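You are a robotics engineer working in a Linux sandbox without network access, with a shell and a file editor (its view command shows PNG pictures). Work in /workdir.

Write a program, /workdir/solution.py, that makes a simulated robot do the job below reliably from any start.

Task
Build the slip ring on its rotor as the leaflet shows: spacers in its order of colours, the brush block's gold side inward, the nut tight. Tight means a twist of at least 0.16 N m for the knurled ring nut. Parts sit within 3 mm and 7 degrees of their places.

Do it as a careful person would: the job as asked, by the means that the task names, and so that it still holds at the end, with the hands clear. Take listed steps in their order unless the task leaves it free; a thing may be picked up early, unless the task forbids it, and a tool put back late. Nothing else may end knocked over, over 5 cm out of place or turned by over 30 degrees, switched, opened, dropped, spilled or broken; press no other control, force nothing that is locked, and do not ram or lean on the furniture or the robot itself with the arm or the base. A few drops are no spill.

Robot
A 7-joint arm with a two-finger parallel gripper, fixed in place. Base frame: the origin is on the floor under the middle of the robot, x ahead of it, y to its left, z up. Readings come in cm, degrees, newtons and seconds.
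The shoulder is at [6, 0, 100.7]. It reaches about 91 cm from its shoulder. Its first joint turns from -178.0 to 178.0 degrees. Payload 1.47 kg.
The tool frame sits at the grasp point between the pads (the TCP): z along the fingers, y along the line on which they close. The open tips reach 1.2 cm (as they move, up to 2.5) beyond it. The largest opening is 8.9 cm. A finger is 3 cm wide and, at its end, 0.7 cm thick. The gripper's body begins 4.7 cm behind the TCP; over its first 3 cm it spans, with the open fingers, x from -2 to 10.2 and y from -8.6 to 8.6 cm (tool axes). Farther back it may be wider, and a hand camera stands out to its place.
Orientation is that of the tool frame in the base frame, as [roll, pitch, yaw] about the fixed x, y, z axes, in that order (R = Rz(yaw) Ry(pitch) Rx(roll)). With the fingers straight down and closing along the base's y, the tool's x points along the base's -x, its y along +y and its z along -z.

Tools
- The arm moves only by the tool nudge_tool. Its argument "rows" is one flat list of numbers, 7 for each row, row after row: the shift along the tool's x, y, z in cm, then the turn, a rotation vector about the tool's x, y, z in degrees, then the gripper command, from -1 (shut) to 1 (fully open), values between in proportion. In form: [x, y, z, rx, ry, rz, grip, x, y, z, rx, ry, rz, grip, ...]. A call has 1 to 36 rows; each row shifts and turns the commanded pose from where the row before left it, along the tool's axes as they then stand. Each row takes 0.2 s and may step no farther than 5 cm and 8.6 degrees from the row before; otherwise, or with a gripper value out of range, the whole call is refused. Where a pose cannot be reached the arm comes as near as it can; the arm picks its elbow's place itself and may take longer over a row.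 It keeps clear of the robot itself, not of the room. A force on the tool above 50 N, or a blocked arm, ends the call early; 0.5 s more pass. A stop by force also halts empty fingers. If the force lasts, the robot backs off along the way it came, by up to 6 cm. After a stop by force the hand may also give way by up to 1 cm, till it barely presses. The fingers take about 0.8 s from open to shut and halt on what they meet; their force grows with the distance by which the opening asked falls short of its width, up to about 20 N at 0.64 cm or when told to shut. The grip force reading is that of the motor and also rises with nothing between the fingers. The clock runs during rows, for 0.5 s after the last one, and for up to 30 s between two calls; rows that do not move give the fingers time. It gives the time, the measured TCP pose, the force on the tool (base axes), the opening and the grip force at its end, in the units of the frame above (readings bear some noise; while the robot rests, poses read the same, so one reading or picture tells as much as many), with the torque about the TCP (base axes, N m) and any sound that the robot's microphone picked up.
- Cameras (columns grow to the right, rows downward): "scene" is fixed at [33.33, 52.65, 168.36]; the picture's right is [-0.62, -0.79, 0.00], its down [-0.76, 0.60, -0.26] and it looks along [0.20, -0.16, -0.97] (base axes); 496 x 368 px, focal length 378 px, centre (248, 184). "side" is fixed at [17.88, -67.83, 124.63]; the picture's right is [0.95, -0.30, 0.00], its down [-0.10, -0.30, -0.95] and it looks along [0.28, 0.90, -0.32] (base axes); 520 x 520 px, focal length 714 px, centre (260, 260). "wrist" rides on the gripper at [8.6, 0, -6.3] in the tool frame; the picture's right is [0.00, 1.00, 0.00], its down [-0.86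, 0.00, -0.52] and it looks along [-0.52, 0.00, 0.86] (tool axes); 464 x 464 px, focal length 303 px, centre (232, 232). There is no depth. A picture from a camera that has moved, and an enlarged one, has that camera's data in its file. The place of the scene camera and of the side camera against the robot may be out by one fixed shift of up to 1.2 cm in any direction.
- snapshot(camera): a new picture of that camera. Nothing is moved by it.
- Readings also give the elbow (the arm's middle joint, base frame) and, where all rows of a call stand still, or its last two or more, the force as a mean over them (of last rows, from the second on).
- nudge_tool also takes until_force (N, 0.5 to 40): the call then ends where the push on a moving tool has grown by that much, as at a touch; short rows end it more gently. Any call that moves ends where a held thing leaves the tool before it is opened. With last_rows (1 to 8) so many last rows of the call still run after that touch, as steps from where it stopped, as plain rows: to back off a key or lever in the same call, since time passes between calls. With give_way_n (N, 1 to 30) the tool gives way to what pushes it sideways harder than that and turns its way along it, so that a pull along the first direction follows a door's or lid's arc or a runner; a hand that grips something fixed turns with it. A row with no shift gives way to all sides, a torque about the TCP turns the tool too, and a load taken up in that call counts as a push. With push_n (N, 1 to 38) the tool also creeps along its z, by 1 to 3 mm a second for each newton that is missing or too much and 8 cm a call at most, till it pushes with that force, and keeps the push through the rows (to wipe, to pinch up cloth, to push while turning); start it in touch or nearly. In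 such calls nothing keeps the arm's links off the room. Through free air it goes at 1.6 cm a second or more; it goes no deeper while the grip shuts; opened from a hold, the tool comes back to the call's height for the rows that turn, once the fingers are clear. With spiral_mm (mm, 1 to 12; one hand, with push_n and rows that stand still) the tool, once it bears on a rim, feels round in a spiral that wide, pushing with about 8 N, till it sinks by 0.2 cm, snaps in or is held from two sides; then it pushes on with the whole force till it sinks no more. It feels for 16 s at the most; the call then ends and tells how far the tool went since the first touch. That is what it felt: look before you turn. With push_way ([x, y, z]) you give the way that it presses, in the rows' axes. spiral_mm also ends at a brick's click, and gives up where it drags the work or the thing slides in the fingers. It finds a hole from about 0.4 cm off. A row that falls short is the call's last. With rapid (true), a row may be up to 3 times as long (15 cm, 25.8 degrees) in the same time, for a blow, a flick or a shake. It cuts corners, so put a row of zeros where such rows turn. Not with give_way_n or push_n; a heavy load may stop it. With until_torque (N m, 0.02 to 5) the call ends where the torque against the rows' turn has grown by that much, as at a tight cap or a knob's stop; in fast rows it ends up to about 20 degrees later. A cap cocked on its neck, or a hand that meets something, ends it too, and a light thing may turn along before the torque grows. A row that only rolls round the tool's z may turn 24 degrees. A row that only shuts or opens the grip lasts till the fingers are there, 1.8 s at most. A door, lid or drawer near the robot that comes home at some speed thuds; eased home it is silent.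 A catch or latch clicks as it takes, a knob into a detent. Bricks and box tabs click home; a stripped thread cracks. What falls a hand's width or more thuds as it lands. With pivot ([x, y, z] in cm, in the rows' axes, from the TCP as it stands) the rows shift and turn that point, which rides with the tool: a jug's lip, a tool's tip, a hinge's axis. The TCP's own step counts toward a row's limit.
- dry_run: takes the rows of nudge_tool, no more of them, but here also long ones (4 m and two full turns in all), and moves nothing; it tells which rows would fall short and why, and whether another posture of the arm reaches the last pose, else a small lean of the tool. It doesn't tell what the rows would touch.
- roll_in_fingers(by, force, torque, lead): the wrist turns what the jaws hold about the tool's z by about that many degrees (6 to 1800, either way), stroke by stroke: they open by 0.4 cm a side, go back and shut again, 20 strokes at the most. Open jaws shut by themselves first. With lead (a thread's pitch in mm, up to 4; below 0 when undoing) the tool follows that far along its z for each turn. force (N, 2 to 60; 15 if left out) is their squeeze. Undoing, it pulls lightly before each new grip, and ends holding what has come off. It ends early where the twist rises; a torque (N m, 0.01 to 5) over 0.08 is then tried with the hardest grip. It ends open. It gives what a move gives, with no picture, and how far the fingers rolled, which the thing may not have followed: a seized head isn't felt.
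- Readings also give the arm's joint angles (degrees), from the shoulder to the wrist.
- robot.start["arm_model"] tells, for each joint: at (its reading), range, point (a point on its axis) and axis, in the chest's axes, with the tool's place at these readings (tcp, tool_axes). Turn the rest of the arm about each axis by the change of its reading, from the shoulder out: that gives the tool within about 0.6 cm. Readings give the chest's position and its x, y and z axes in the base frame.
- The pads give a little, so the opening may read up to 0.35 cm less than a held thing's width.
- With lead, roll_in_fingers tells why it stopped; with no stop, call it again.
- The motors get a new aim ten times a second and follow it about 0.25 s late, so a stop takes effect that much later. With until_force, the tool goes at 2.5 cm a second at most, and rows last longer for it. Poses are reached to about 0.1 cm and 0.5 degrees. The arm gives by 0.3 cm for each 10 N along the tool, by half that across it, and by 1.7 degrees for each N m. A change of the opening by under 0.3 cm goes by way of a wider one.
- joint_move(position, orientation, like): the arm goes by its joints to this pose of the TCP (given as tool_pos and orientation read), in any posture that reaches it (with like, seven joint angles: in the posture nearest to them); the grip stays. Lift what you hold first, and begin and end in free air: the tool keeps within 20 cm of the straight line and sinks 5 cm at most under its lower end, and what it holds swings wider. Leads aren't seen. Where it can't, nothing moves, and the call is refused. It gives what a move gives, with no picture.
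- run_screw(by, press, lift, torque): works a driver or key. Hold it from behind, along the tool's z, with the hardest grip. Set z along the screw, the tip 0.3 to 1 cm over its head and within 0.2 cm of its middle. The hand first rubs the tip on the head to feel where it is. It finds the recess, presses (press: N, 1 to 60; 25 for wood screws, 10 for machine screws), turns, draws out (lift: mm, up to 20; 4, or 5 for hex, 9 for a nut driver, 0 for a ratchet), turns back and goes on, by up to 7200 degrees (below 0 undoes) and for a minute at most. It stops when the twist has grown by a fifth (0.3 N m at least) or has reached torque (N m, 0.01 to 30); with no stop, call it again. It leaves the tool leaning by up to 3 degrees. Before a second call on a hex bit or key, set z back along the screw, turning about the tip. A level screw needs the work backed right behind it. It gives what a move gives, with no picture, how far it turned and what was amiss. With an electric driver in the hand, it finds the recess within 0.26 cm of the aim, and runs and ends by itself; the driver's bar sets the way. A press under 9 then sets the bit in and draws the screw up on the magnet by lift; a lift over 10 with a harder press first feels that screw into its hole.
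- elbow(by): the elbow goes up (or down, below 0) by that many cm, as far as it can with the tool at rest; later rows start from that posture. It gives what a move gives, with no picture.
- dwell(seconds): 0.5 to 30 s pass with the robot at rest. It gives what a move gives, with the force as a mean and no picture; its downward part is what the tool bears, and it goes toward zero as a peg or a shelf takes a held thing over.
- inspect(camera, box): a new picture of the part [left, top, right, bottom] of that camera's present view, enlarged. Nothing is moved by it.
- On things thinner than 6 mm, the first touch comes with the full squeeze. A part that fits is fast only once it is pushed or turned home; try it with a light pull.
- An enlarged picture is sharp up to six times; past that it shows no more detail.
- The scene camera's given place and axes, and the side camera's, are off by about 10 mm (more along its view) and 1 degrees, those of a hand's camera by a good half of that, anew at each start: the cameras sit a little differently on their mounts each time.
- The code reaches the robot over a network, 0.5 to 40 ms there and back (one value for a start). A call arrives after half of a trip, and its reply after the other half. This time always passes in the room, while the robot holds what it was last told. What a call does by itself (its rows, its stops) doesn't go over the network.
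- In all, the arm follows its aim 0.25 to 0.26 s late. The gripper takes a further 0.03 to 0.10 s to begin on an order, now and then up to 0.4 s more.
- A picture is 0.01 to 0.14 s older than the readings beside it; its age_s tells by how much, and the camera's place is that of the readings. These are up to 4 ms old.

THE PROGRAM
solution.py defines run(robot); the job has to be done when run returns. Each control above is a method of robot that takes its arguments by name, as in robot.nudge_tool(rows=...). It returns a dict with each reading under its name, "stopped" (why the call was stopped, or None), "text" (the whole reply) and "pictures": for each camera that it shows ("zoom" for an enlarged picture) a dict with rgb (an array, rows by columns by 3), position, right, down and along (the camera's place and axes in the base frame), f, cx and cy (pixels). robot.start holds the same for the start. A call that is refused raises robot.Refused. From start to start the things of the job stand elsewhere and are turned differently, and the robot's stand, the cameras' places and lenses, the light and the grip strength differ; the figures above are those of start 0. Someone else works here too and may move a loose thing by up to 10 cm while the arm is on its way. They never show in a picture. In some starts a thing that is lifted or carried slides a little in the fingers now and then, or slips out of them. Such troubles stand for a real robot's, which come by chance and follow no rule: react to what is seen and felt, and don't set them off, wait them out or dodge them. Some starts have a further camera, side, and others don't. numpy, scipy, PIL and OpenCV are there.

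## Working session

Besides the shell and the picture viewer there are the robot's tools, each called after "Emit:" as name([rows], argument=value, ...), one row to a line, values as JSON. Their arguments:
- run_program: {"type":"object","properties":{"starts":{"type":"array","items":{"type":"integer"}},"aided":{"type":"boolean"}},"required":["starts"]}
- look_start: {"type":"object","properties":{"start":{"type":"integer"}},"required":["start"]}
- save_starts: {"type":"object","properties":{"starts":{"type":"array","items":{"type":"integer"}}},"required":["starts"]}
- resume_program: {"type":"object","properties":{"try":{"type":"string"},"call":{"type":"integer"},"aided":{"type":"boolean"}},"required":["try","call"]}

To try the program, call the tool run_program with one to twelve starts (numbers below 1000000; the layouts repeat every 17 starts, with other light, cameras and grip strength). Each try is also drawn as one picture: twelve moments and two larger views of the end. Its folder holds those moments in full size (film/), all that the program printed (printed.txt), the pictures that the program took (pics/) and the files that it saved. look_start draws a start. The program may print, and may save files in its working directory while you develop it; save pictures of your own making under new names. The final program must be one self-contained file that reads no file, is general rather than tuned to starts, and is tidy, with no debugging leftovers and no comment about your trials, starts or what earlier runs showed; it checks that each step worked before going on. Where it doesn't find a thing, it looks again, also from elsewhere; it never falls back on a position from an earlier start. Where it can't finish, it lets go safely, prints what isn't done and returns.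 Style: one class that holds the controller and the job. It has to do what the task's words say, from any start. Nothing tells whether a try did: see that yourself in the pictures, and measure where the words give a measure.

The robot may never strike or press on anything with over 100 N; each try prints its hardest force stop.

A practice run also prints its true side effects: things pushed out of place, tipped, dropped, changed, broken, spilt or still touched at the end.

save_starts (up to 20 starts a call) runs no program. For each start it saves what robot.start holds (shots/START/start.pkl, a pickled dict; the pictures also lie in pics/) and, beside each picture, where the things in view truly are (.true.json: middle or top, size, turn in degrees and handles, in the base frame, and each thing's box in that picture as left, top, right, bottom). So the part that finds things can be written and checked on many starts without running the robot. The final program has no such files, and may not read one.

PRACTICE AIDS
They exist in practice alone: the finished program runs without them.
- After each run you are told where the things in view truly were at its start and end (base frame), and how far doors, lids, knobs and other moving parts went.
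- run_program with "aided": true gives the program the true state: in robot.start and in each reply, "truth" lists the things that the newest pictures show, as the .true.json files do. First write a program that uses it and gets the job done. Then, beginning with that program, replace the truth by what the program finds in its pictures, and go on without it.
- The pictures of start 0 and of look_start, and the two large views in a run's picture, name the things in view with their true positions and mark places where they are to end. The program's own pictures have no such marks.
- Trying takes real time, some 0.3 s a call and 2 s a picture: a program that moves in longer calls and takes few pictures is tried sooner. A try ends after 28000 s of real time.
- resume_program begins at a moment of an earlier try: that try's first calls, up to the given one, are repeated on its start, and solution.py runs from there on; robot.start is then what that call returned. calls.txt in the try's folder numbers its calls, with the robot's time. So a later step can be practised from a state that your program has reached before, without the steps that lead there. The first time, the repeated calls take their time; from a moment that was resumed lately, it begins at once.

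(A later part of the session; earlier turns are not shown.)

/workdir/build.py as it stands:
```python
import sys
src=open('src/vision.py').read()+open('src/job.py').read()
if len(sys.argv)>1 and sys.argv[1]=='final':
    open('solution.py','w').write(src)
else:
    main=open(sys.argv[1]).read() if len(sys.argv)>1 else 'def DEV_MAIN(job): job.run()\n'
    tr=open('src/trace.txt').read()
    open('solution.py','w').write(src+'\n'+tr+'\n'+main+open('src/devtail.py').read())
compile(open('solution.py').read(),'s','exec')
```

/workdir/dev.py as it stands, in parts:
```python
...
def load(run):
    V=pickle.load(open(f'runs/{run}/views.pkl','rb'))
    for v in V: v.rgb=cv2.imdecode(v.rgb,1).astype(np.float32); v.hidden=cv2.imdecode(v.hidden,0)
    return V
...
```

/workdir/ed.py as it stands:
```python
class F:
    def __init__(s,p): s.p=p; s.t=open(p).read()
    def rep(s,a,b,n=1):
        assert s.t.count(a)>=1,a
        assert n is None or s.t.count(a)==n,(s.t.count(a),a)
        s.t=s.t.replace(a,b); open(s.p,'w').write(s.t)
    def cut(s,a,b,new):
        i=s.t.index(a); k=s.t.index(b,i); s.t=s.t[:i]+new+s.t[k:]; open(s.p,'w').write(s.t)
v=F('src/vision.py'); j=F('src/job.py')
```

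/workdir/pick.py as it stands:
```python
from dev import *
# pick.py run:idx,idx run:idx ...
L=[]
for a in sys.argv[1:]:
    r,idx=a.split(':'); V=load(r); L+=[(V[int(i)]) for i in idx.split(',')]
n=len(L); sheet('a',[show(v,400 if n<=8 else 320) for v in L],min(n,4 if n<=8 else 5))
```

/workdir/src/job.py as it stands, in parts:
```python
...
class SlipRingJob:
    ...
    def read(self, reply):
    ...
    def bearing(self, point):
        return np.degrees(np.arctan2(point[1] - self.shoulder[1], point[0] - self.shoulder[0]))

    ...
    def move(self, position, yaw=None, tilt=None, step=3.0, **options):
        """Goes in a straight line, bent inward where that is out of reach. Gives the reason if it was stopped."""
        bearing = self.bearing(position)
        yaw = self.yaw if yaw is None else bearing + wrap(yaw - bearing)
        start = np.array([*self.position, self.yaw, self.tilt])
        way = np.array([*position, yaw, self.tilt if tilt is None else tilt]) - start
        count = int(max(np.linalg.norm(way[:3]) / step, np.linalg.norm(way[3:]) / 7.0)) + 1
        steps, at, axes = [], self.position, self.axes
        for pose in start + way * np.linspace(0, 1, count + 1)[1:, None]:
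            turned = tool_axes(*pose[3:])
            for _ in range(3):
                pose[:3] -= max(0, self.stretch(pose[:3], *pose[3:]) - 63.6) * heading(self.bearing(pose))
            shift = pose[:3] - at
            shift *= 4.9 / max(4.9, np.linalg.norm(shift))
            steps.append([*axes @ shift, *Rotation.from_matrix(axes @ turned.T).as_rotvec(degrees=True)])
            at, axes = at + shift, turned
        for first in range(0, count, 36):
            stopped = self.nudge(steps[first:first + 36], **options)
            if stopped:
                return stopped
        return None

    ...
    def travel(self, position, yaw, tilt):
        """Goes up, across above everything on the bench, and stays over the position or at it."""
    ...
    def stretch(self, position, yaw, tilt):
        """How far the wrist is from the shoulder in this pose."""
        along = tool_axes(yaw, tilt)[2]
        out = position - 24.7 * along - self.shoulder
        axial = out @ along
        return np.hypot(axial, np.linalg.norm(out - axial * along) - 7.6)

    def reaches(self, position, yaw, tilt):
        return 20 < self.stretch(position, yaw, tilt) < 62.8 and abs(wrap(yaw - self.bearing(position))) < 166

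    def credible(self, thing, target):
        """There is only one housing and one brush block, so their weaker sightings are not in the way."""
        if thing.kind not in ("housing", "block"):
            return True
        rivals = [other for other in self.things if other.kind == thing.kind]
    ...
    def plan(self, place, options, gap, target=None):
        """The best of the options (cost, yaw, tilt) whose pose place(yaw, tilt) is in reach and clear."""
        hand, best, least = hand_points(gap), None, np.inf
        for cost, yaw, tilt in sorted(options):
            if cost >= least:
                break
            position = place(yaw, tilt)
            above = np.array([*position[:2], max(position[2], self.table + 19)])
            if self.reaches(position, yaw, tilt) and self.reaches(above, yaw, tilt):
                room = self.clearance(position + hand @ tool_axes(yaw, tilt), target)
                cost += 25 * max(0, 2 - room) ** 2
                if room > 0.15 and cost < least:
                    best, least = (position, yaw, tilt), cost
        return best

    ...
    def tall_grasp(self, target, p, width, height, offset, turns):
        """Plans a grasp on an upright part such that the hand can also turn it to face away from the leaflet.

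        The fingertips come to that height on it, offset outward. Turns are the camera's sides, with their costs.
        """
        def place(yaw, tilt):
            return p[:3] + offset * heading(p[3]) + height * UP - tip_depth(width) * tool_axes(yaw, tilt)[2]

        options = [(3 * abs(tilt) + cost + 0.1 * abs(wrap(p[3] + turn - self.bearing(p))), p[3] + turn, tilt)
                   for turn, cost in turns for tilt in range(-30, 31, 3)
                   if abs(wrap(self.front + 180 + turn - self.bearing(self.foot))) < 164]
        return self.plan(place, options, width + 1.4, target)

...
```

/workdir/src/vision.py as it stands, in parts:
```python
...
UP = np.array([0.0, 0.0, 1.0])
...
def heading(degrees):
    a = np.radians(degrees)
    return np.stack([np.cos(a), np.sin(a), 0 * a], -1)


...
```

```bash
cd /workdir && python3 - <<'E'
import json,glob,pickle,numpy as np
def wrap(d): return (d+180)%360-180
for s in range(17):
    T={}
    for f in glob.glob(f'shots/{s}/pics/*.true.json'):
        d=json.load(open(f))
        for t in (d if isinstance(d,list) else d.get('things',d)):
            T[t['name']]=t
    if s==0: print(open(f).read()[:1500])
    b=T.get('orange brush block'); h=T.get('clear housing')
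    B=lambda t: np.degrees(np.arctan2(t['centre'][1],t['centre'][0]-6))
    print(s, 'block',b['centre'],b['yaw'],'rel',round(wrap(b['yaw']-B(b))),'r',round(np.hypot(b['centre'][0]-6,b['centre'][1])),'| housing',h['centre'],h['yaw'],'rel',round(wrap(h['yaw']-B(h))), [k for k in T if 'rot' in k])
E
grep -h "^END" runs/01[23]*/log.txt | cut -c1-90; grep -h "^tall_grasp" runs/01[23]*/log.txt | cut -c1-150
```

```text
{"time_s": 0.0, "things": [{"name": "ball bearing", "centre": [48.5, 54.0, 74.5], "size": [3.2, 3.2, 1.0], "yaw": -68.0, "tilt": 0, "foot_top_z": [74.0, 75.0], "box": [207, 220, 220, 233]}, {"name": "red spacer", "centre": [56.3, 52.7, 74.4], "size": [3.0, 3.0, 0.8], "yaw": -137.0, "tilt": 0, "foot_top_z": [74.0, 74.8], "box": [194, 193, 206, 205]}, {"name": "brass contact ring", "centre": [58.9, 45.4, 74.4], "size": [2.8, 2.8, 0.9], "yaw": 113.0, "tilt": 0, "foot_top_z": [74.0, 74.9], "box": [211, 169, 223, 180]}, {"name": "purple spacer", "centre": [46.4, 30.5, 74.4], "size": [3.0, 3.0, 0.8], "yaw": -125.0, "tilt": 0, "foot_top_z": [74.0, 74.8], "box": [286, 173, 298, 185]}, {"name": "brass contact ring", "centre": [69.1, 54.3, 74.4], "size": [2.8, 2.8, 0.9], "yaw": 53.0, "tilt": 0, "foot_top_z": [74.0, 74.9], "box": [161, 159, 172, 170]}, {"name": "green spacer", "centre": [65.0, 43.3, 74.4], "size": [3.0, 3.0, 0.8], "yaw": 36.0, "tilt": 0, "foot_top_z": [74.0, 74.8], "box": [204, 147, 216, 158]}, {"name": "brass contact ring", "centre": [49.8, 39.6, 74.4], "size": [2.8, 2.8, 0.9], "yaw": 134.0, "tilt": 0, "foot_top_z": [74.0, 74.9], "box": [250, 184, 261, 195]}, {"name": "blue spacer", "centre": [44.6, 47.6, 74.4], "size": [3.0, 3.0, 0.8], "yaw": 29.0, "tilt": 0, "foot_top_z": [74.0, 74.8], "box": [237, 218, 249, 230]}, {"name": "ball bearing", "centre": [59.0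, 61.8, 74.5], "size": [3.2, 3.2, 1.0], "yaw": 29.0, "tilt": 0, "foot_top_z": [74.0, 75.0], "box": [157, 206, 171,
0 block [57.1, 19.9, 77.7] -124.0 rel -145 r 55 | housing [63.5, 22.8, 77.9] 6.0 rel -16 []
1 block [59.2, 25.5, 77.7] -42.0 rel -68 r 59 | housing [57.0, 15.3, 77.9] 138.0 rel 121 ['slip ring rotor']
2 block [52.6, 25.5, 77.7] -54.0 rel -83 r 53 | housing [61.2, 34.6, 77.9] -44.0 rel -76 ['slip ring rotor']
3 block [55.8, 25.5, 77.7] -82.0 rel -109 r 56 | housing [59.3, 36.4, 77.9] 92.0 rel 58 []
4 block [54.2, 34.9, 77.7] -21.0 rel -57 r 60 | housing [65.3, 35.3, 77.9] 8.0 rel -23 ['slip ring rotor']
5 block [62.9, 31.8, 77.7] -15.0 rel -44 r 65 | housing [50.8, 26.9, 77.9] -140.0 rel -171 []
6 block [58.2, 30.7, 77.7] -7.0 rel -37 r 61 | housing [29.3, 49.4, 77.9] 55.0 rel -10 []
7 block [54.5, 36.9, 77.7] -51.0 rel -88 r 61 | housing [41.5, 19.5, 77.9] 88.0 rel 59 ['slip ring rotor']
8 block [61.2, 14.2, 77.7] -28.0 rel -42 r 57 | housing [41.7, 30.8, 77.9] 41.0 rel 0 ['slip ring rotor']
9 block [49.1, 27.1, 77.7] -40.0 rel -72 r 51 | housing [39.7, 19.7, 77.9] 47.0 rel 17 ['slip ring rotor']
10 block [17.7, -50.7, 77.7] -173.0 rel -96 r 52 | housing [33.5, -53.8, 77.9] -85.0 rel -22 ['slip ring rotor']
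11 block [60.5, 23.9, 77.7] -73.0 rel -97 r 60 | housing [66.0, 37.9, 77.9] -5.0 rel -37 ['slip ring rotor']
12 block [54.5, 23.6, 77.7] -37.0 rel -63 r 54 | housing [61.3, 28.3, 77.9] 76.0 rel 49 ['slip ring rotor']
13 block [68.5, 11.7, 77.7] -49.0 rel -60 r 64 | housing [61.2, 14.6, 77.9] -144.0 rel -159 ['slip ring rotor']
14 block [15.6, -61.8, 77.7] -146.0 rel -65 r 63 | housing [36.8, -49.3, 77.9] -148.0 rel -90 ['slip ring rotor']
15 block [73.7, 29.0, 77.7] -13.0 rel -36 r 74 | housing [64.3, 12.9, 77.9] -73.0 rel -85 []
16 block [54.5, 17.6, 77.7] -16.0 rel -36 r 52 | housing [39.3, 54.8, 77.9] -23.0 rel -82 ['slip ring rotor']
END foot [51.95 34.96 73.98] front 44.9517884564516 leaflet [64.04 47.03 73.98] mount [-0.
END foot [41.36 38.54 74.01] front 45.04991628858958 leaflet [53.69 50.89 74.01] mount [ 0
END foot [44.92 41.99 73.88] front 45.06725261585218 leaflet [57.18 54.28 73.88] mount [-0
END foot [55.52 31.48 73.95] front 44.91678093418467 leaflet [67.18 43.1  73.95] mount [-0
END foot [37.87 35.01 73.99] front 44.90380857188218 leaflet namespace(origin=array([50.18
END foot [44.92 41.99 73.9 ] front 45.03082748627703 leaflet namespace(origin=array([57.24
END foot [37.83 35.   73.94] front 44.95096031158675 leaflet namespace(origin=array([48.89
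END foot [52.03 35.   73.91] front 45.11606870663243 leaflet namespace(origin=array([64.83
END foot [30.82 34.97 73.97] front 45.19082082231563 leaflet namespace(origin=array([42.23
END foot [51.96 35.02 74.01] front 44.94039698253911 leaflet namespace(origin=array([64.18
tall_grasp(<kind=housing at=[65.17 12.75 73.98]>, [ 64.9   13.05  73.94 196.96]) -> ([64.9  13.05 81.01], 376.96, 0)
tall_grasp(<kind=block at=[73.87 28.94 73.98]>, [ 73.72  28.99  74.25 255.24]) -> None
tall_grasp(<kind=block at=[73.87 28.94 73.98]>, [ 73.69  28.93  74.34 254.99]) -> None
tall_grasp(<kind=block at=[73.86 29.01 73.98]>, [ 73.72  28.92  74.28 255.14]) -> ([73.26 27.16 81.06], 435.14, 18)
tall_grasp([51.95 34.96 73.98], [ 51.95  34.96  76.3  194.8 ]) -> ([51.95 34.96 83.37], 374.80, 0)
tall_grasp([51.95 34.96 73.98], [ 51.95  34.96  76.34 248.51]) -> ([51.95 34.96 83.4 ], 428.51, 0)
tall_grasp([51.95 34.96 73.98], [ 51.95  34.96  76.25 194.84]) -> ([51.95 34.96 83.32], 374.84, 0)
tall_grasp([51.95 34.96 73.98], [ 51.95  34.96  76.35 249.53]) -> ([51.95 34.96 83.41], 429.53, 0)
tall_grasp(<kind=housing at=[39.54 55.39 74.01]>, [ 39.53  55.41  73.96 247.81]) -> ([39.53 55.41 81.03], 427.81, 0)
tall_grasp(<kind=block at=[54.45 17.47 74.01]>, [ 54.46  17.59  74.34 252.46]) -> ([54.14 16.59 81.24], 432.46, 0)
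tall_grasp([41.36 38.54 74.01], [ 41.36  38.54  76.39 245.72]) -> ([41.36 38.54 83.46], 425.72, 0)
tall_grasp([41.36 38.54 74.01], [ 41.36  38.54  76.42 205.7 ]) -> ([41.36 38.54 83.49], 385.70, 0)
tall_grasp([41.36 38.54 74.01], [ 41.36  38.54  76.43 207.97]) -> ([41.36 38.54 83.49], 387.97, 0)
tall_grasp([41.36 38.54 74.01], [ 41.36  38.54  76.41 242.41]) -> ([41.36 38.54 83.48], 422.41, 0)
tall_grasp(<kind=housing at=[61.67 13.91 73.95]>, [ 61.55  14.05  73.91 125.68]) -> ([61.55 14.05 80.98], 305.68, 0)
tall_grasp(<kind=block at=[68.51 11.54 73.95]>, [ 68.49  11.67  74.28 223.35]) -> None
tall_grasp(<kind=block at=[68.51 11.54 73.95]>, [ 68.55  11.69  74.21 225.28]) -> None
tall_grasp(<kind=block at=[68.51 11.54 73.95]>, [ 68.52  11.65  74.26 221.98]) -> None
tall_grasp(<kind=block at=[68.52 11.5  73.95]>, [ 68.56  11.69  74.25 225.01]) -> ([67.82 10.94 81.15], 405.01, 0)
tall_grasp([55.52 31.48 73.95], [ 55.52  31.48  76.29 231.71]) -> ([55.52 31.48 83.36], 411.71, 0)
tall_grasp([55.52 31.48 73.95], [ 55.52  31.48  76.28 189.64]) -> ([55.52 31.48 83.35], 369.64, 0)
tall_grasp([55.52 31.48 73.95], [ 55.52  31.48  76.3  248.72]) -> ([55.52 31.48 83.36], 428.72, 0)
tall_grasp([55.52 31.48 73.95], [ 55.52  31.48  76.3  230.85]) -> ([55.52 31.48 83.36], 410.85, 0)
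tall_grasp(<kind=housing at=[56.96 14.63 73.99]>, [56.63 14.91 73.98 47.13]) -> ([56.63 14.91 81.04], 32.13, 0)
tall_grasp(<kind=block at=[59.37 25.39 73.99]>, [ 59.2   25.56  74.41 229.04]) -> ([58.51 24.77 81.31], 409.04, 0)
tall_grasp(<kind=housing at=[51.36 26.15 73.9 ]>, [ 51.19  26.33  73.9  129.82]) -> ([51.19 26.33 80.97], 309.82, 0)
tall_grasp(<kind=block at=[63.15 31.59 73.9 ]>, [ 62.94  31.74  74.22 253.98]) -> ([62.65 30.73 81.12], 433.98, 0)
tall_grasp(<kind=housing at=[40.77 19.42 73.94]>, [ 40.86  19.5   73.92 357.96]) -> ([40.86 19.5  80.99], 377.96, 0)
tall_grasp([37.83 35.   73.94], [ 37.83  35.    76.31 243.68]) -> ([37.83 35.   83.38], 423.68, 0)
tall_grasp([37.83 35.   73.94], [ 37.83  35.    76.33 207.37]) -> ([37.83 35.   83.4 ], 387.37, 0)
tall_grasp(<kind=block at=[54.75 36.9  73.94]>, [ 54.66  36.93  74.47 216.96]) -> ([53.51 36.07 81.33], 396.96, 9)
tall_grasp(<kind=housing at=[41.31 31.27 73.91]>, [ 41.39  31.29  73.89 311.25]) -> ([41.39 31.29 80.96], 491.25, 0)
tall_grasp(<kind=block at=[61.37 14.11 73.91]>, [ 61.28  14.22  74.25 241.11]) -> ([60.77 13.3  81.15], 421.11, 0)
```

```bash
cd /workdir && cat > d_yaw.py <<'E'
def DEV_MAIN(job):
    for r in (45, 55, 63):
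        p = np.append(job.shoulder[:2], 0) + r * heading(20) + 96 * UP
        for side in (160, 170, 179.5, 0, -160, -170, -179.5, 0):
            ok = job.travel(p, 20 + side, 0)
            print(r, side, ok, round(wrap(job.yaw - 20 - side), 1), round(np.linalg.norm(job.position - p), 1), [round(j) for j in job.joints][2::4], end="; ")
        print()
E
python3 build.py d_yaw.py
```

```text
(no output)
```

Emit:
run_program(starts=[10])

```text
start 10: the program ran to its end; ended at 90 s after 28 calls; force stops 0; side effects: none; picture: runs/018_start10/film.png
truly, at the start (base frame, cm): ball bearing middle [34.5, -21.3, 74.5], turned 152.0 degrees; red spacer middle [28.7, -33.1, 74.4], turned 154.0 degrees; brass contact ring middle [37.7, -41.9, 74.4], turned -91.0 degrees; purple spacer middle [20.2, -36.4, 74.4], turned -46.0 degrees; brass contact ring middle [22.6, -31.0, 74.4], turned 123.0 degrees; green spacer middle [41.9, -36.3, 74.4], turned -100.0 degrees; brass contact ring middle [51.3, -29.1, 74.4], turned -59.0 degrees; blue spacer middle [46.8, -23.1, 74.4], turned 33.0 degrees; ball bearing middle [15.1, -43.5, 74.5], turned -54.0 degrees; clear housing middle [33.5, -53.8, 77.9], turned -85.0 degrees; orange brush block middle [17.7, -50.7, 77.7], turned -173.0 degrees; end cover middle [6.7, -60.9, 74.4], turned -32.0 degrees; knurled ring nut middle [5.9, -52.7, 74.6], turned 9.0 degrees; slip ring rotor middle [27.9, -44.9, 80.4], turned -135.0 degrees; brush stand middle [17.7, -50.7, 74.9], turned -173.0 degrees; leaflet middle [44.7, -65.2, 87.3], turned -133.0 degrees
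truly, at the end (base frame, cm): ball bearing middle [34.5, -21.3, 74.5], turned 152.0 degrees; red spacer middle [28.7, -33.1, 74.4], turned 154.0 degrees; brass contact ring middle [37.7, -41.9, 74.4], turned -91.0 degrees; purple spacer middle [20.2, -36.4, 74.4], turned -46.0 degrees; brass contact ring middle [22.6, -31.0, 74.4], turned 123.0 degrees; green spacer middle [41.9, -36.3, 74.4], turned -100.0 degrees; brass contact ring middle [51.3, -29.1, 74.4], turned -59.0 degrees; blue spacer middle [46.8, -23.1, 74.4], turned 33.0 degrees; ball bearing middle [15.1, -43.5, 74.5], turned -54.0 degrees; clear housing middle [33.5, -53.8, 77.9], turned -85.0 degrees; orange brush block middle [17.7, -50.7, 77.7], turned -173.0 degrees; end cover middle [6.7, -60.9, 74.4], turned -32.0 degrees; knurled ring nut middle [5.9, -52.7, 74.6], turned 9.0 degrees; new cell middle [73.2, 10.9, 77.6], turned 15.0 degrees; black clamp knob middle [61.9, 2.5, 83.2], turned -135.0 degrees; blue contact lid middle [61.9, 2.5, 81.7], turned -135.0 degrees
45 160 True -0.1 0.1 [9, -160]; 45 170 True 0.0 0.1 [8, -171]; 45 179.5 True -0.0 0.0 [-78, -146]; 45 0 True 0.0 0.0 [-50, 4]; 45 -160 True -0.2 0.0 [-40, 162]; 45 -170 True 0.1 0.1 [-39, 172]; 45 -179.5 True 0.3 0.1 [75, 168]; 45 0 True -0.2 0.1 [46, -3]; 
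55 160 True 0.2 0.1 [60, -144]; 55 170 True 0.4 0.1 [34, -163]; 55 179.5 True -0.3 0.1 [35, -171]; 55 0 True 0.1 0.1 [13, 3]; 55 -160 True 0.1 0.1 [-5, 159]; 55 -170 True -0.1 0.2 [-6, 169]; 55 -179.5 True 0.0 0.2 [-20, 175]; 55 0 True -0.0 0.0 [1, 0]; 
63 160 True 0.1 0.2 [21, -154]; 63 170 True -0.2 0.1 [22, -163]; 63 179.5 True 0.3 0.1 [24, -172]; 63 0 True -0.5 0.1 [-4, -1]; 63 -160 True 0.2 0.1 [-31, 150]; 63 -170 True 0.2 0.1 [-33, 160]; 63 -179.5 True -0.1 0.1 [-34, 169]; 63 0 True 0.1 0.2 [-3, -1];
```

```bash
cd /workdir && python3 - <<'E'
from ed import *
j.rep('''        bearing = self.bearing(position)
        yaw = self.yaw if yaw is None else bearing + wrap(yaw - bearing)
''','''        bearing = self.bearing(position)
        yaw = self.yaw if yaw is None else self.yaw + wrap(yaw - self.yaw)
        if abs(yaw - bearing) > 184:
            yaw = bearing + wrap(yaw - bearing)
''')
j.rep('''        return 20 < self.stretch(position, yaw, tilt) < 62.8 and abs(wrap(yaw - self.bearing(position))) < 166
''','''        return 20 < self.stretch(position, yaw, tilt) < 62.8

    def strain(self, position, yaw):
        """The cost of a turn near the end of the wrist's range, for which the elbow has to swing aside."""
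        return 4 * max(0, abs(wrap(yaw - self.bearing(position))) - 160)
''')
j.rep('''                cost += 25 * max(0, 2 - room) ** 2
''','''                cost += 25 * max(0, 2 - room) ** 2 + self.strain(position, yaw)
''')
j.rep('''        options = [(3 * abs(tilt) + cost + 0.1 * abs(wrap(p[3] + turn - self.bearing(p))), p[3] + turn, tilt)
                   for turn, cost in turns for tilt in range(-30, 31, 3)
                   if abs(wrap(self.front + 180 + turn - self.bearing(self.foot))) < 164]
''','''        turns = [(turn, cost + 2 * self.strain(self.foot, self.front + 180 + turn)) for turn, cost in turns]
        options = [(3 * abs(tilt) + cost + 0.1 * abs(wrap(p[3] + turn - self.bearing(p))), p[3] + turn, tilt)
                   for turn, cost in turns for tilt in range(-30, 31, 3)]
''')
E
grep -n "DROP block 10" -A75 runs/017_start109/log.txt | grep -v "nudge" | cut -c1-170 | head -60; python3 pick.py 017_start109:38,39,40,41,42,43,44,46
```

```text
169:==== DROP block 10 14
172-  #115 inspect view34
174-  #117 inspect view35
175-search_pose() -> ([54.54 36.94 74.29 40.97], 0.77)
176-measure(<>, [54.75 36.95 78.16]) -> ([54.54 36.94 74.29 40.97], (<>, <>))
177-block_face() -> 1.00
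178-block_face() -> 1.00
179-tall_grasp(<kind=block at=[54.75 36.95 73.96]>, [ 54.54  36.94  74.29 220.97]) -> ([53.46 36.   81.15], 400.97, 9)
181-  #119 snapshot view36
183-lower([53.46 36.   84.35], 400.97) -> -0.00
184-approach(<kind=block at=[54.75 36.95 73.96]>, ([53.46 36.   81.15], 400.97, 9)) -> True
185-  #121 inspect view37
187-lower([53.46 36.   82.65], 400.97) -> 0.02
190-lower([53.46 36.   81.15], 400.97) -> -0.00
192-grasp(([53.46 36.   81.15], 400.97, 9), 2.00) -> True
193-take_tall(<kind=block at=[54.54 36.94 74.29]>, <>) -> True
194-take_block(<kind=block at=[54.54 36.94 74.29]>) -> True
200-lower([54.54 36.94 88.29], 37.29) -> -0.08
206-  #136 snapshot view38
208-  #138 snapshot view39
210-  #140 snapshot view40
212-  #142 inspect view41
214-  #144 inspect view42
215-search_pose() -> ([ 39.65  38.78  75.6  315.04  90.46  86.07], 0.38)
217-  #146 inspect view43
218-search_pose() -> ([ 41.71  37.78  74.43 314.89  90.15 -11.1 ], 0.36)
220-  #148 inspect view44
221-search_pose() -> ([ 41.94  37.52  74.46 134.83  90.03  14.43], 0.36)
222-measure(<>, [43.06 35.76 75.46]) -> (None, (<>, <>, <>, <>))
224-  #150 inspect view45
226-  #152 inspect view46
227-search_pose() -> ([59.29 38.95 76.18 17.6  78.71 -1.8 ], 0.34)
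229-  #154 inspect view47
230-search_pose() -> ([ 58.25  38.4   75.43 186.24  71.75   9.38], 0.26)
231-measure(<>, [54.48 36.59 75.46]) -> (None, (<>, <>, <>))
233-  #156 inspect view48
235-  #158 inspect view49
236-search_pose() -> ([ 52.04  24.29  77.77 157.12   0.54  -2.76], 0.17)
237-measure(<>, [50.96 24.22 75.46]) -> (None, (<>, <>))
239-  #160 inspect view50
241-  #162 inspect view51
242-search_pose() -> ([72.91 20.28 75.43 47.61 94.41 87.65], 0.09)
243-measure(<>, [72.62 24.97 75.46]) -> (None, (<>, <>))Traceback (most recent call last):
  File "/workdir/pick.py", line 5, in <module>
    r,idx=a.split(':'); V=load(r); L+=[(V[int(i)]) for i in idx.split(',')]
                          ~~~~^^^
  File "/workdir/dev.py", line 18, in load
    V=pickle.load(open(f'runs/{run}/views.pkl','rb'))
                  ~~~~^^^^^^^^^^^^^^^^^^^^^^^^^^^^^^
FileNotFoundError: [Errno 2] No such file or directory: 'runs/017_start109/views.pkl'
```

View /workdir/v/a.png

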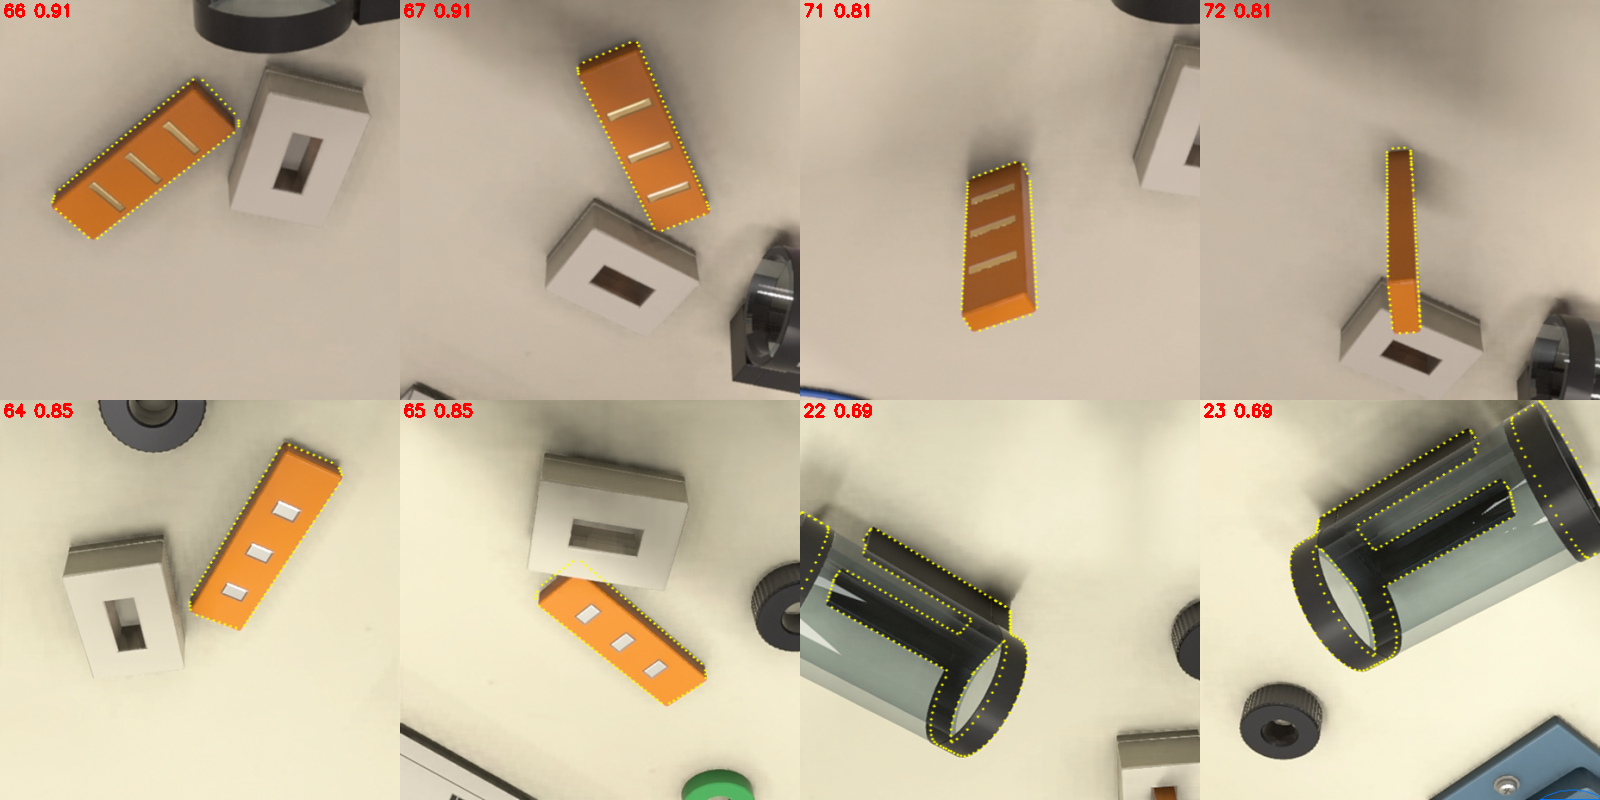

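```bash
cd /workdir && python3 build.py && cat lg.py && nproc && free -g | head -2
```

```text
import sys,re,glob
# lg.py RUN... : only the noteworthy lines of each log
for run in [r for a in sys.argv[1:] for r in sorted(glob.glob(f'runs/{a}*'))]:
    out=[]; lifts=[]; view=''; nut=[]; faces=[]
    L=open(run+'/log.txt').read().split('\n')
    for i,l in enumerate(L):
        m=re.search(r'view(\d+)$',l); view=m[1] if m else view
        note=None
        if l.startswith('HELD'):
            m=re.search(r'(True|False) .*moved \[([^\]]*)\] tilt \S+ \((\S+)\) spin (\S+) q (\S+)',l); d=[abs(float(x)) for x in m[2].split()]
            if m[1]=='False' or max(d)>0.25 or abs(float(m[3]))>1 or abs(float(m[4]))>2.5: note=l
        elif l.startswith('ring_lift'):
            v=l.split('-> ')[1]; lifts.append(v)
            if v=='None' or abs(float(v))>0.25: note=l
        elif l.startswith('block_face'): faces.append(l.split('-> ')[1][:2])
        elif re.match(r'(take_\w+|insert|thread_ring|grasp|approach).*-> False|(ring_grasp|tall_grasp|read_leaflet).*-> None|press|put_back|block_lift|measure.*\(None|Trace|\w*Error',l): note=l
        elif l.startswith('NEW') and any(x.startswith('NEW') for x in L[:i]): note=l
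        elif 'roll_' in l: nut.append(re.sub(r'.*fingers rolled: (\S+).*?(stopped: .*)?$',r'\1 \2',l).strip()[:60])
        elif l.startswith('  #') and re.search('heard|spiral|out of reach|left|blocked|above|limit',l): note=re.sub(r" j\[[^]]*\]|'push_way[^}]*| F\[[^]]*\]",'',l)
        if note: out.append(f' L{i} v{view} '+note.strip().replace('kind=','')[:170])
    hs=[re.search(r'-> \(\[([^\]]*)\]',l) for l in L if l.startswith('measure')]
    print('==',run[5:],open(run+'/printed.txt').read().strip()[-150:],'|',L[-2][-20:]); print(' lifts',' '.join(lifts),'faces',' '.join(faces),'nut',nut); print('\n'.join(out[:int(__import__('os').environ.get('N',14))]))
2
               total        used        free      shared  buff/cache   available
Mem:               3           0           3           0           0           3
```

Emit:
run_program(starts=[111,113,102,104,105,112])

```text
start 111: the program ran to its end; ended at 838 s after 373 calls; force stops 0; side effects: none; picture: runs/019_start111/film.png
truly, at the start (base frame, cm): ball bearing middle [28.7, 44.9, 74.5], turned 36.0 degrees; red spacer middle [13.1, 44.5, 74.4], turned -79.0 degrees; brass contact ring middle [35.5, 24.7, 74.4], turned 105.0 degrees; purple spacer middle [42.2, 28.6, 74.4], turned 151.0 degrees; brass contact ring middle [45.0, 38.1, 74.4], turned -96.0 degrees; green spacer middle [21.3, 41.8, 74.4], turned -37.0 degrees; brass contact ring middle [16.4, 57.2, 74.4], turned 110.0 degrees; blue spacer middle [34.8, 46.5, 74.4], turned -158.0 degrees; ball bearing middle [8.2, 38.7, 74.5], turned 57.0 degrees; clear housing middle [39.7, 19.7, 77.9], turned 47.0 degrees; orange brush block middle [49.1, 27.1, 77.7], turned -40.0 degrees; end cover middle [31.9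, 14.7, 74.4], turned 59.0 degrees; knurled ring nut middle [36.0, 39.0, 74.6], turned 44.0 degrees; slip ring rotor middle [30.8, 35.0, 80.4], turned -45.0 degrees; leaflet middle [50.1, 54.4, 87.3], turned -45.0 degrees; brush stand middle [49.1, 27.1, 74.9], turned -40.0 degrees
truly, at the end (base frame, cm): ball bearing middle [30.8, 35.0, 76.9], turned 30.0 degrees; red spacer middle [30.8, 35.0, 77.8], turned -102.0 degrees; brass contact ring middle [30.8, 35.0, 80.3], turned 24.0 degrees; purple spacer middle [30.8, 35.0, 79.5], turned -178.0 degrees; brass contact ring middle [30.8, 35.0, 78.6], turned -180.0 degrees; green spacer middle [30.8, 35.0, 81.1], turned -47.0 degrees; brass contact ring middle [30.8, 35.0, 82.0], turned 92.0 degrees; blue spacer middle [30.8, 35.0, 82.8], turned 153.0 degrees; ball bearing middle [30.8, 35.0, 83.7], turned 35.0 degrees; clear housing middle [30.4, 34.5, 80.3], turned -42.0 degrees; orange brush block middle [29.0, 33.1, 80.5], turned -42.0 degrees; end cover middle [30.8, 35.0, 84.7], turned 85.0 degrees; knurled ring nut middle [30.8, 35.0, 85.8], turned -106.0 degrees; slip ring rotor middle [30.8, 35.0, 80.4], turned -43.0 degrees; brush stand middle [49.2, 27.0, 74.9], turned -41.0 degrees; leaflet middle [50.1, 54.4, 87.3], turned -45.0 degrees
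The slip ring is built and its nut is tight.

start 113: the program ran to its end; ended at 1418 s after 351 calls; force stops 0; side effects: none; picture: runs/019_start113/film.png
truly, at the start (base frame, cm): ball bearing middle [69.4, 28.0, 74.5], turned 24.0 degrees; red spacer middle [39.8, 60.9, 74.4], turned -125.0 degrees; brass contact ring middle [66.1, 16.5, 74.4], turned 68.0 degrees; purple spacer middle [35.8, 38.1, 74.4], turned -115.0 degrees; brass contact ring middle [39.0, 46.6, 74.4], turned 46.0 degrees; green spacer middle [59.3, 40.9, 74.4], turned 134.0 degrees; brass contact ring middle [47.6, 45.1, 74.4], turned -82.0 degrees; blue spacer middle [33.6, 43.4, 74.4], turned 45.0 degrees; ball bearing middle [60.1, 32.7, 74.5], turned 91.0 degrees; clear housing middle [66.0, 37.9, 77.9], turned -5.0 degrees; orange brush block middle [60.5, 23.9, 77.7], turned -73.0 degrees; end cover middle [64.5, 4.3, 74.4], turned -45.0 degrees; knurled ring nut middle [52.4, 22.7, 74.6], turned 47.0 degrees; scrap tray middle [15.9, 59.0, 75.4], turned -45.0 degrees; black clamp knob middle [4.6, 68.9, 83.2], turned -45.0 degrees; blue contact lid middle [4.6, 68.9, 81.7], turned -45.0 degrees
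truly, at the end (base frame, cm): ball bearing middle [52.0, 35.0, 83.7], turned 9.0 degrees; red spacer middle [52.0, 35.0, 77.8], turned -150.0 degrees; brass contact ring middle [52.0, 35.0, 82.0], turned 100.0 degrees; purple spacer middle [52.0, 35.0, 79.5], turned -164.0 degrees; brass contact ring middle [52.0, 35.0, 80.3], turned 28.0 degrees; green spacer middle [52.0, 35.0, 81.1], turned -7.0 degrees; brass contact ring middle [52.0, 35.0, 78.6], turned -113.0 degrees; blue spacer middle [51.9, 35.0, 82.8], turned 26.0 degrees; ball bearing middle [52.0, 35.0, 76.9], turned 120.0 degrees; clear housing middle [51.6, 34.6, 80.3], turned -42.0 degrees; orange brush block middle [50.2, 33.0, 80.5], turned -42.0 degrees; end cover middle [52.0, 35.0, 84.7], turned -10.0 degrees; knurled ring nut middle [52.0, 35.0, 85.8], turned 62.0 degrees; slip ring rotor middle [52.0, 35.0, 80.4], turned -46.0 degrees; brush stand middle [60.5, 24.0, 74.9], turned -73.0 degrees; leaflet middle [71.3, 54.4, 87.3], turned -45.0 degrees
Stopped at nut: it does not get tight. Not done: nut.

start 102: the program ran to its end; ended at 832 s after 353 calls; force stops 0; side effects: none; picture: runs/019_start102/film.png
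truly, at the start (base frame, cm): ball bearing middle [48.5, 54.0, 74.5], turned -68.0 degrees; red spacer middle [56.3, 52.7, 74.4], turned -137.0 degrees; brass contact ring middle [58.9, 45.4, 74.4], turned 113.0 degrees; purple spacer middle [46.4, 30.5, 74.4], turned -125.0 degrees; brass contact ring middle [69.1, 54.3, 74.4], turned 53.0 degrees; green spacer middle [65.0, 43.3, 74.4], turned 36.0 degrees; brass contact ring middle [49.8, 39.6, 74.4], turned 134.0 degrees; blue spacer middle [44.6, 47.6, 74.4], turned 29.0 degrees; ball bearing middle [59.0, 61.8, 74.5], turned 29.0 degrees; clear housing middle [63.5, 22.8, 77.9], turned 6.0 degrees; orange brush block middle [57.1, 19.9, 77.7], turned -124.0 degrees; end cover middle [49.3, 11.5, 74.4], turned -76.0 degrees; knurled ring nut middle [50.8, 24.8, 74.6], turned 75.0 degrees
truly, at the end (base frame, cm): ball bearing middle [56.5, 33.0, 83.7], turned -69.0 degrees; red spacer middle [56.5, 33.0, 77.8], turned -155.0 degrees; brass contact ring middle [56.5, 33.0, 78.6], turned 127.0 degrees; purple spacer middle [56.5, 33.0, 79.5], turned -139.0 degrees; brass contact ring middle [56.5, 33.0, 82.0], turned 46.0 degrees; green spacer middle [56.5, 33.0, 81.1], turned 34.0 degrees; brass contact ring middle [56.5, 33.0, 80.3], turned 176.0 degrees; blue spacer middle [56.5, 33.0, 82.8], turned 11.0 degrees; ball bearing middle [56.5, 33.0, 76.9], turned 10.0 degrees; clear housing middle [55.9, 33.0, 80.3], turned -87.0 degrees; orange brush block middle [53.9, 32.8, 80.5], turned -88.0 degrees; end cover middle [56.5, 33.0, 84.7], turned -57.0 degrees; knurled ring nut middle [56.5, 33.0, 85.8], turned -134.0 degrees; slip ring rotor middle [56.5, 33.0, 80.4], turned -90.0 degrees; brush stand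 middle [57.0, 19.8, 74.9], turned -123.0 degrees; leaflet middle [83.9, 33.0, 87.3], turned -90.0 degrees
The slip ring is built and its nut is tight.

start 104: the program ran to its end; ended at 1113 s after 439 calls; force stops 0; side effects: none; picture: runs/019_start104/film.png
truly, at the start (base frame, cm): ball bearing middle [25.9, 59.2, 74.5], turned 94.0 degrees; red spacer middle [25.4, 40.0, 74.4], turned -141.0 degrees; brass contact ring middle [33.2, 46.4, 74.4], turned -157.0 degrees; purple spacer middle [53.2, 39.9, 74.4], turned -168.0 degrees; brass contact ring middle [29.8, 51.5, 74.4], turned -120.0 degrees; green spacer middle [22.5, 45.3, 74.4], turned -83.0 degrees; brass contact ring middle [34.7, 54.9, 74.4], turned 116.0 degrees; blue spacer middle [40.1, 50.4, 74.4], turned -2.0 degrees; ball bearing middle [43.0, 21.9, 74.5], turned -102.0 degrees; clear housing middle [61.2, 34.6, 77.9], turned -44.0 degrees; orange brush block middle [52.6, 25.5, 77.7], turned -54.0 degrees; end cover middle [63.9, 20.9, 74.4], turned -8.0 degrees; knurled ring nut middle [55.8, 16.5, 74.6], turned 162.0 degrees; slip ring rotor middle [41.4, 38.5, 80.4], turned -45.0 degrees; brush stand middle [52.6, 25.5, 74.9], turned -54.0 degrees; leaflet middle [60.7, 57.9, 87.3], turned -45.0 degrees
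truly, at the end (base frame, cm): ball bearing middle [41.4, 38.6, 83.7], turned 72.0 degrees; red spacer middle [41.4, 38.6, 77.8], turned -167.0 degrees; brass contact ring middle [41.4, 38.5, 78.6], turned 160.0 degrees; purple spacer middle [41.4, 38.5, 79.5], turned 132.0 degrees; brass contact ring middle [41.3, 38.5, 80.3], turned -136.0 degrees; green spacer middle [41.4, 38.5, 81.1], turned -104.0 degrees; brass contact ring middle [41.4, 38.5, 82.0], turned 103.0 degrees; blue spacer middle [41.4, 38.5, 82.8], turned -11.0 degrees; ball bearing middle [41.4, 38.6, 76.9], turned -107.0 degrees; clear housing middle [41.0, 38.1, 80.3], turned -43.0 degrees; orange brush block middle [39.6, 36.6, 80.5], turned -43.0 degrees; end cover middle [41.3, 38.5, 84.7], turned 20.0 degrees; knurled ring nut middle [41.4, 38.5, 85.8], turned -162.0 degrees; slip ring rotor middle [41.4, 38.5, 80.4], turned -43.0 degrees; brush stand middle [53.2, 24.9, 74.9], turned -48.0 degrees; leaflet middle [60.8, 58.0, 87.3], turned -45.0 degrees
The slip ring is built and its nut is tight.

start 105: the program ran to its end; ended at 719 s after 329 calls; force stops 0; side effects: none; picture: runs/019_start105/film.png
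truly, at the start (base frame, cm): ball bearing middle [18.7, 53.0, 74.5], turned 135.0 degrees; red spacer middle [29.8, 55.9, 74.4], turned 64.0 degrees; brass contact ring middle [27.9, 45.4, 74.4], turned 170.0 degrees; purple spacer middle [55.0, 15.0, 74.4], turned -116.0 degrees; brass contact ring middle [36.0, 61.3, 74.4], turned -113.0 degrees; green spacer middle [54.4, 42.7, 74.4], turned 8.0 degrees; brass contact ring middle [40.9, 44.7, 74.4], turned 67.0 degrees; blue spacer middle [24.9, 36.9, 74.4], turned -138.0 degrees; ball bearing middle [41.9, 19.6, 74.5], turned 23.0 degrees; clear housing middle [59.3, 36.4, 77.9], turned 92.0 degrees; orange brush block middle [55.8, 25.5, 77.7], turned -82.0 degrees; end cover middle [37.7, 28.7, 74.4], turned 85.0 degrees; knurled ring nut middle [50.5, 11.4, 74.6], turned 67.0 degrees; slip ring rotor middle [44.9, 35.0, 80.4], turned -45.0 degrees; brush stand middle [55.8, 25.5, 74.9], turned -82.0 degrees; blue lead middle [70.0, 6.4, 74.2]
truly, at the end (base frame, cm): ball bearing middle [44.9, 35.0, 83.7], turned 102.0 degrees; red spacer middle [44.9, 35.0, 77.8], turned 29.0 degrees; brass contact ring middle [44.9, 35.0, 80.3], turned 149.0 degrees; purple spacer middle [44.9, 35.0, 79.5], turned -86.0 degrees; brass contact ring middle [44.9, 35.0, 82.0], turned -133.0 degrees; green spacer middle [44.9, 35.0, 81.1], turned -84.0 degrees; brass contact ring middle [44.9, 35.0, 78.6], turned 31.0 degrees; blue spacer middle [44.9, 35.0, 82.8], turned -160.0 degrees; ball bearing middle [44.9, 35.0, 76.9], turned 34.0 degrees; clear housing middle [44.5, 34.6, 80.3], turned -41.0 degrees; orange brush block middle [43.2, 33.0, 80.5], turned -41.0 degrees; end cover middle [44.9, 35.0, 84.7],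 turned -73.0 degrees; knurled ring nut middle [44.9, 35.0, 85.8], turned 100.0 degrees; slip ring rotor middle [44.9, 35.0, 80.4], turned -44.0 degrees; brush stand middle [55.8, 25.4, 74.9], turned -83.0 degrees; leaflet middle [63.4, 54.4, 87.3], turned -44.0 degrees
The slip ring is built and its nut is tight.

start 112: the program ran to its end; ended at 728 s after 336 calls; force stops 0; side effects: none; picture: runs/019_start112/film.png
truly, at the start (base frame, cm): ball bearing middle [34.5, -21.3, 74.5], turned 152.0 degrees; red spacer middle [28.7, -33.1, 74.4], turned 154.0 degrees; brass contact ring middle [37.7, -41.9, 74.4], turned -91.0 degrees; purple spacer middle [20.2, -36.4, 74.4], turned -46.0 degrees; brass contact ring middle [22.6, -31.0, 74.4], turned 123.0 degrees; green spacer middle [41.9, -36.3, 74.4], turned -100.0 degrees; brass contact ring middle [51.3, -29.1, 74.4], turned -59.0 degrees; blue spacer middle [46.8, -23.1, 74.4], turned 33.0 degrees; ball bearing middle [15.1, -43.5, 74.5], turned -54.0 degrees; clear housing middle [33.5, -53.8, 77.9], turned -85.0 degrees; orange brush block middle [17.7, -50.7, 77.7], turned -173.0 degrees; end cover middle [6.7, -60.9, 74.4], turned -32.0 degrees; knurled ring nut middle [5.9, -52.7, 74.6], turned 9.0 degrees; slip ring rotor middle [27.9, -44.9, 80.4], turned -135.0 degrees; scrap tray middle [52.0, -8.8, 75.4], turned -135.0 degrees; leaflet middle [44.7, -65.2, 87.3], turned -133.0 degrees
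truly, at the end (base frame, cm): ball bearing middle [27.9, -44.9, 83.7], turned 128.0 degrees; red spacer middle [27.9, -44.9, 77.8], turned 157.0 degrees; brass contact ring middle [27.9, -44.9, 80.3], turned -143.0 degrees; purple spacer middle [27.9, -44.9, 79.5], turned -31.0 degrees; brass contact ring middle [27.9, -44.9, 78.6], turned 150.0 degrees; green spacer middle [27.9, -44.9, 81.1], turned -119.0 degrees; brass contact ring middle [27.9, -44.9, 82.0], turned -90.0 degrees; blue spacer middle [27.9, -44.9, 82.8], turned -2.0 degrees; ball bearing middle [28.0, -44.9, 76.9], turned 99.0 degrees; clear housing middle [27.5, -44.5, 80.3], turned -134.0 degrees; orange brush block middle [26.1, -43.1, 80.5], turned -134.0 degrees; end cover middle [27.9, -44.9, 84.7], turned -8.0 degrees; knurled ring nut middle [27.9, -44.9, 85.8], turned 41.0 degrees; slip ring rotor middle [27.9, -44.9, 80.4], turned -136.0 degrees; brush stand middle [17.7, -50.7, 74.9], turned -173.0 degrees; leaflet middle [44.7, -65.2, 87.3], turned -133.0 degrees
The slip ring is built and its nut is tight.
```

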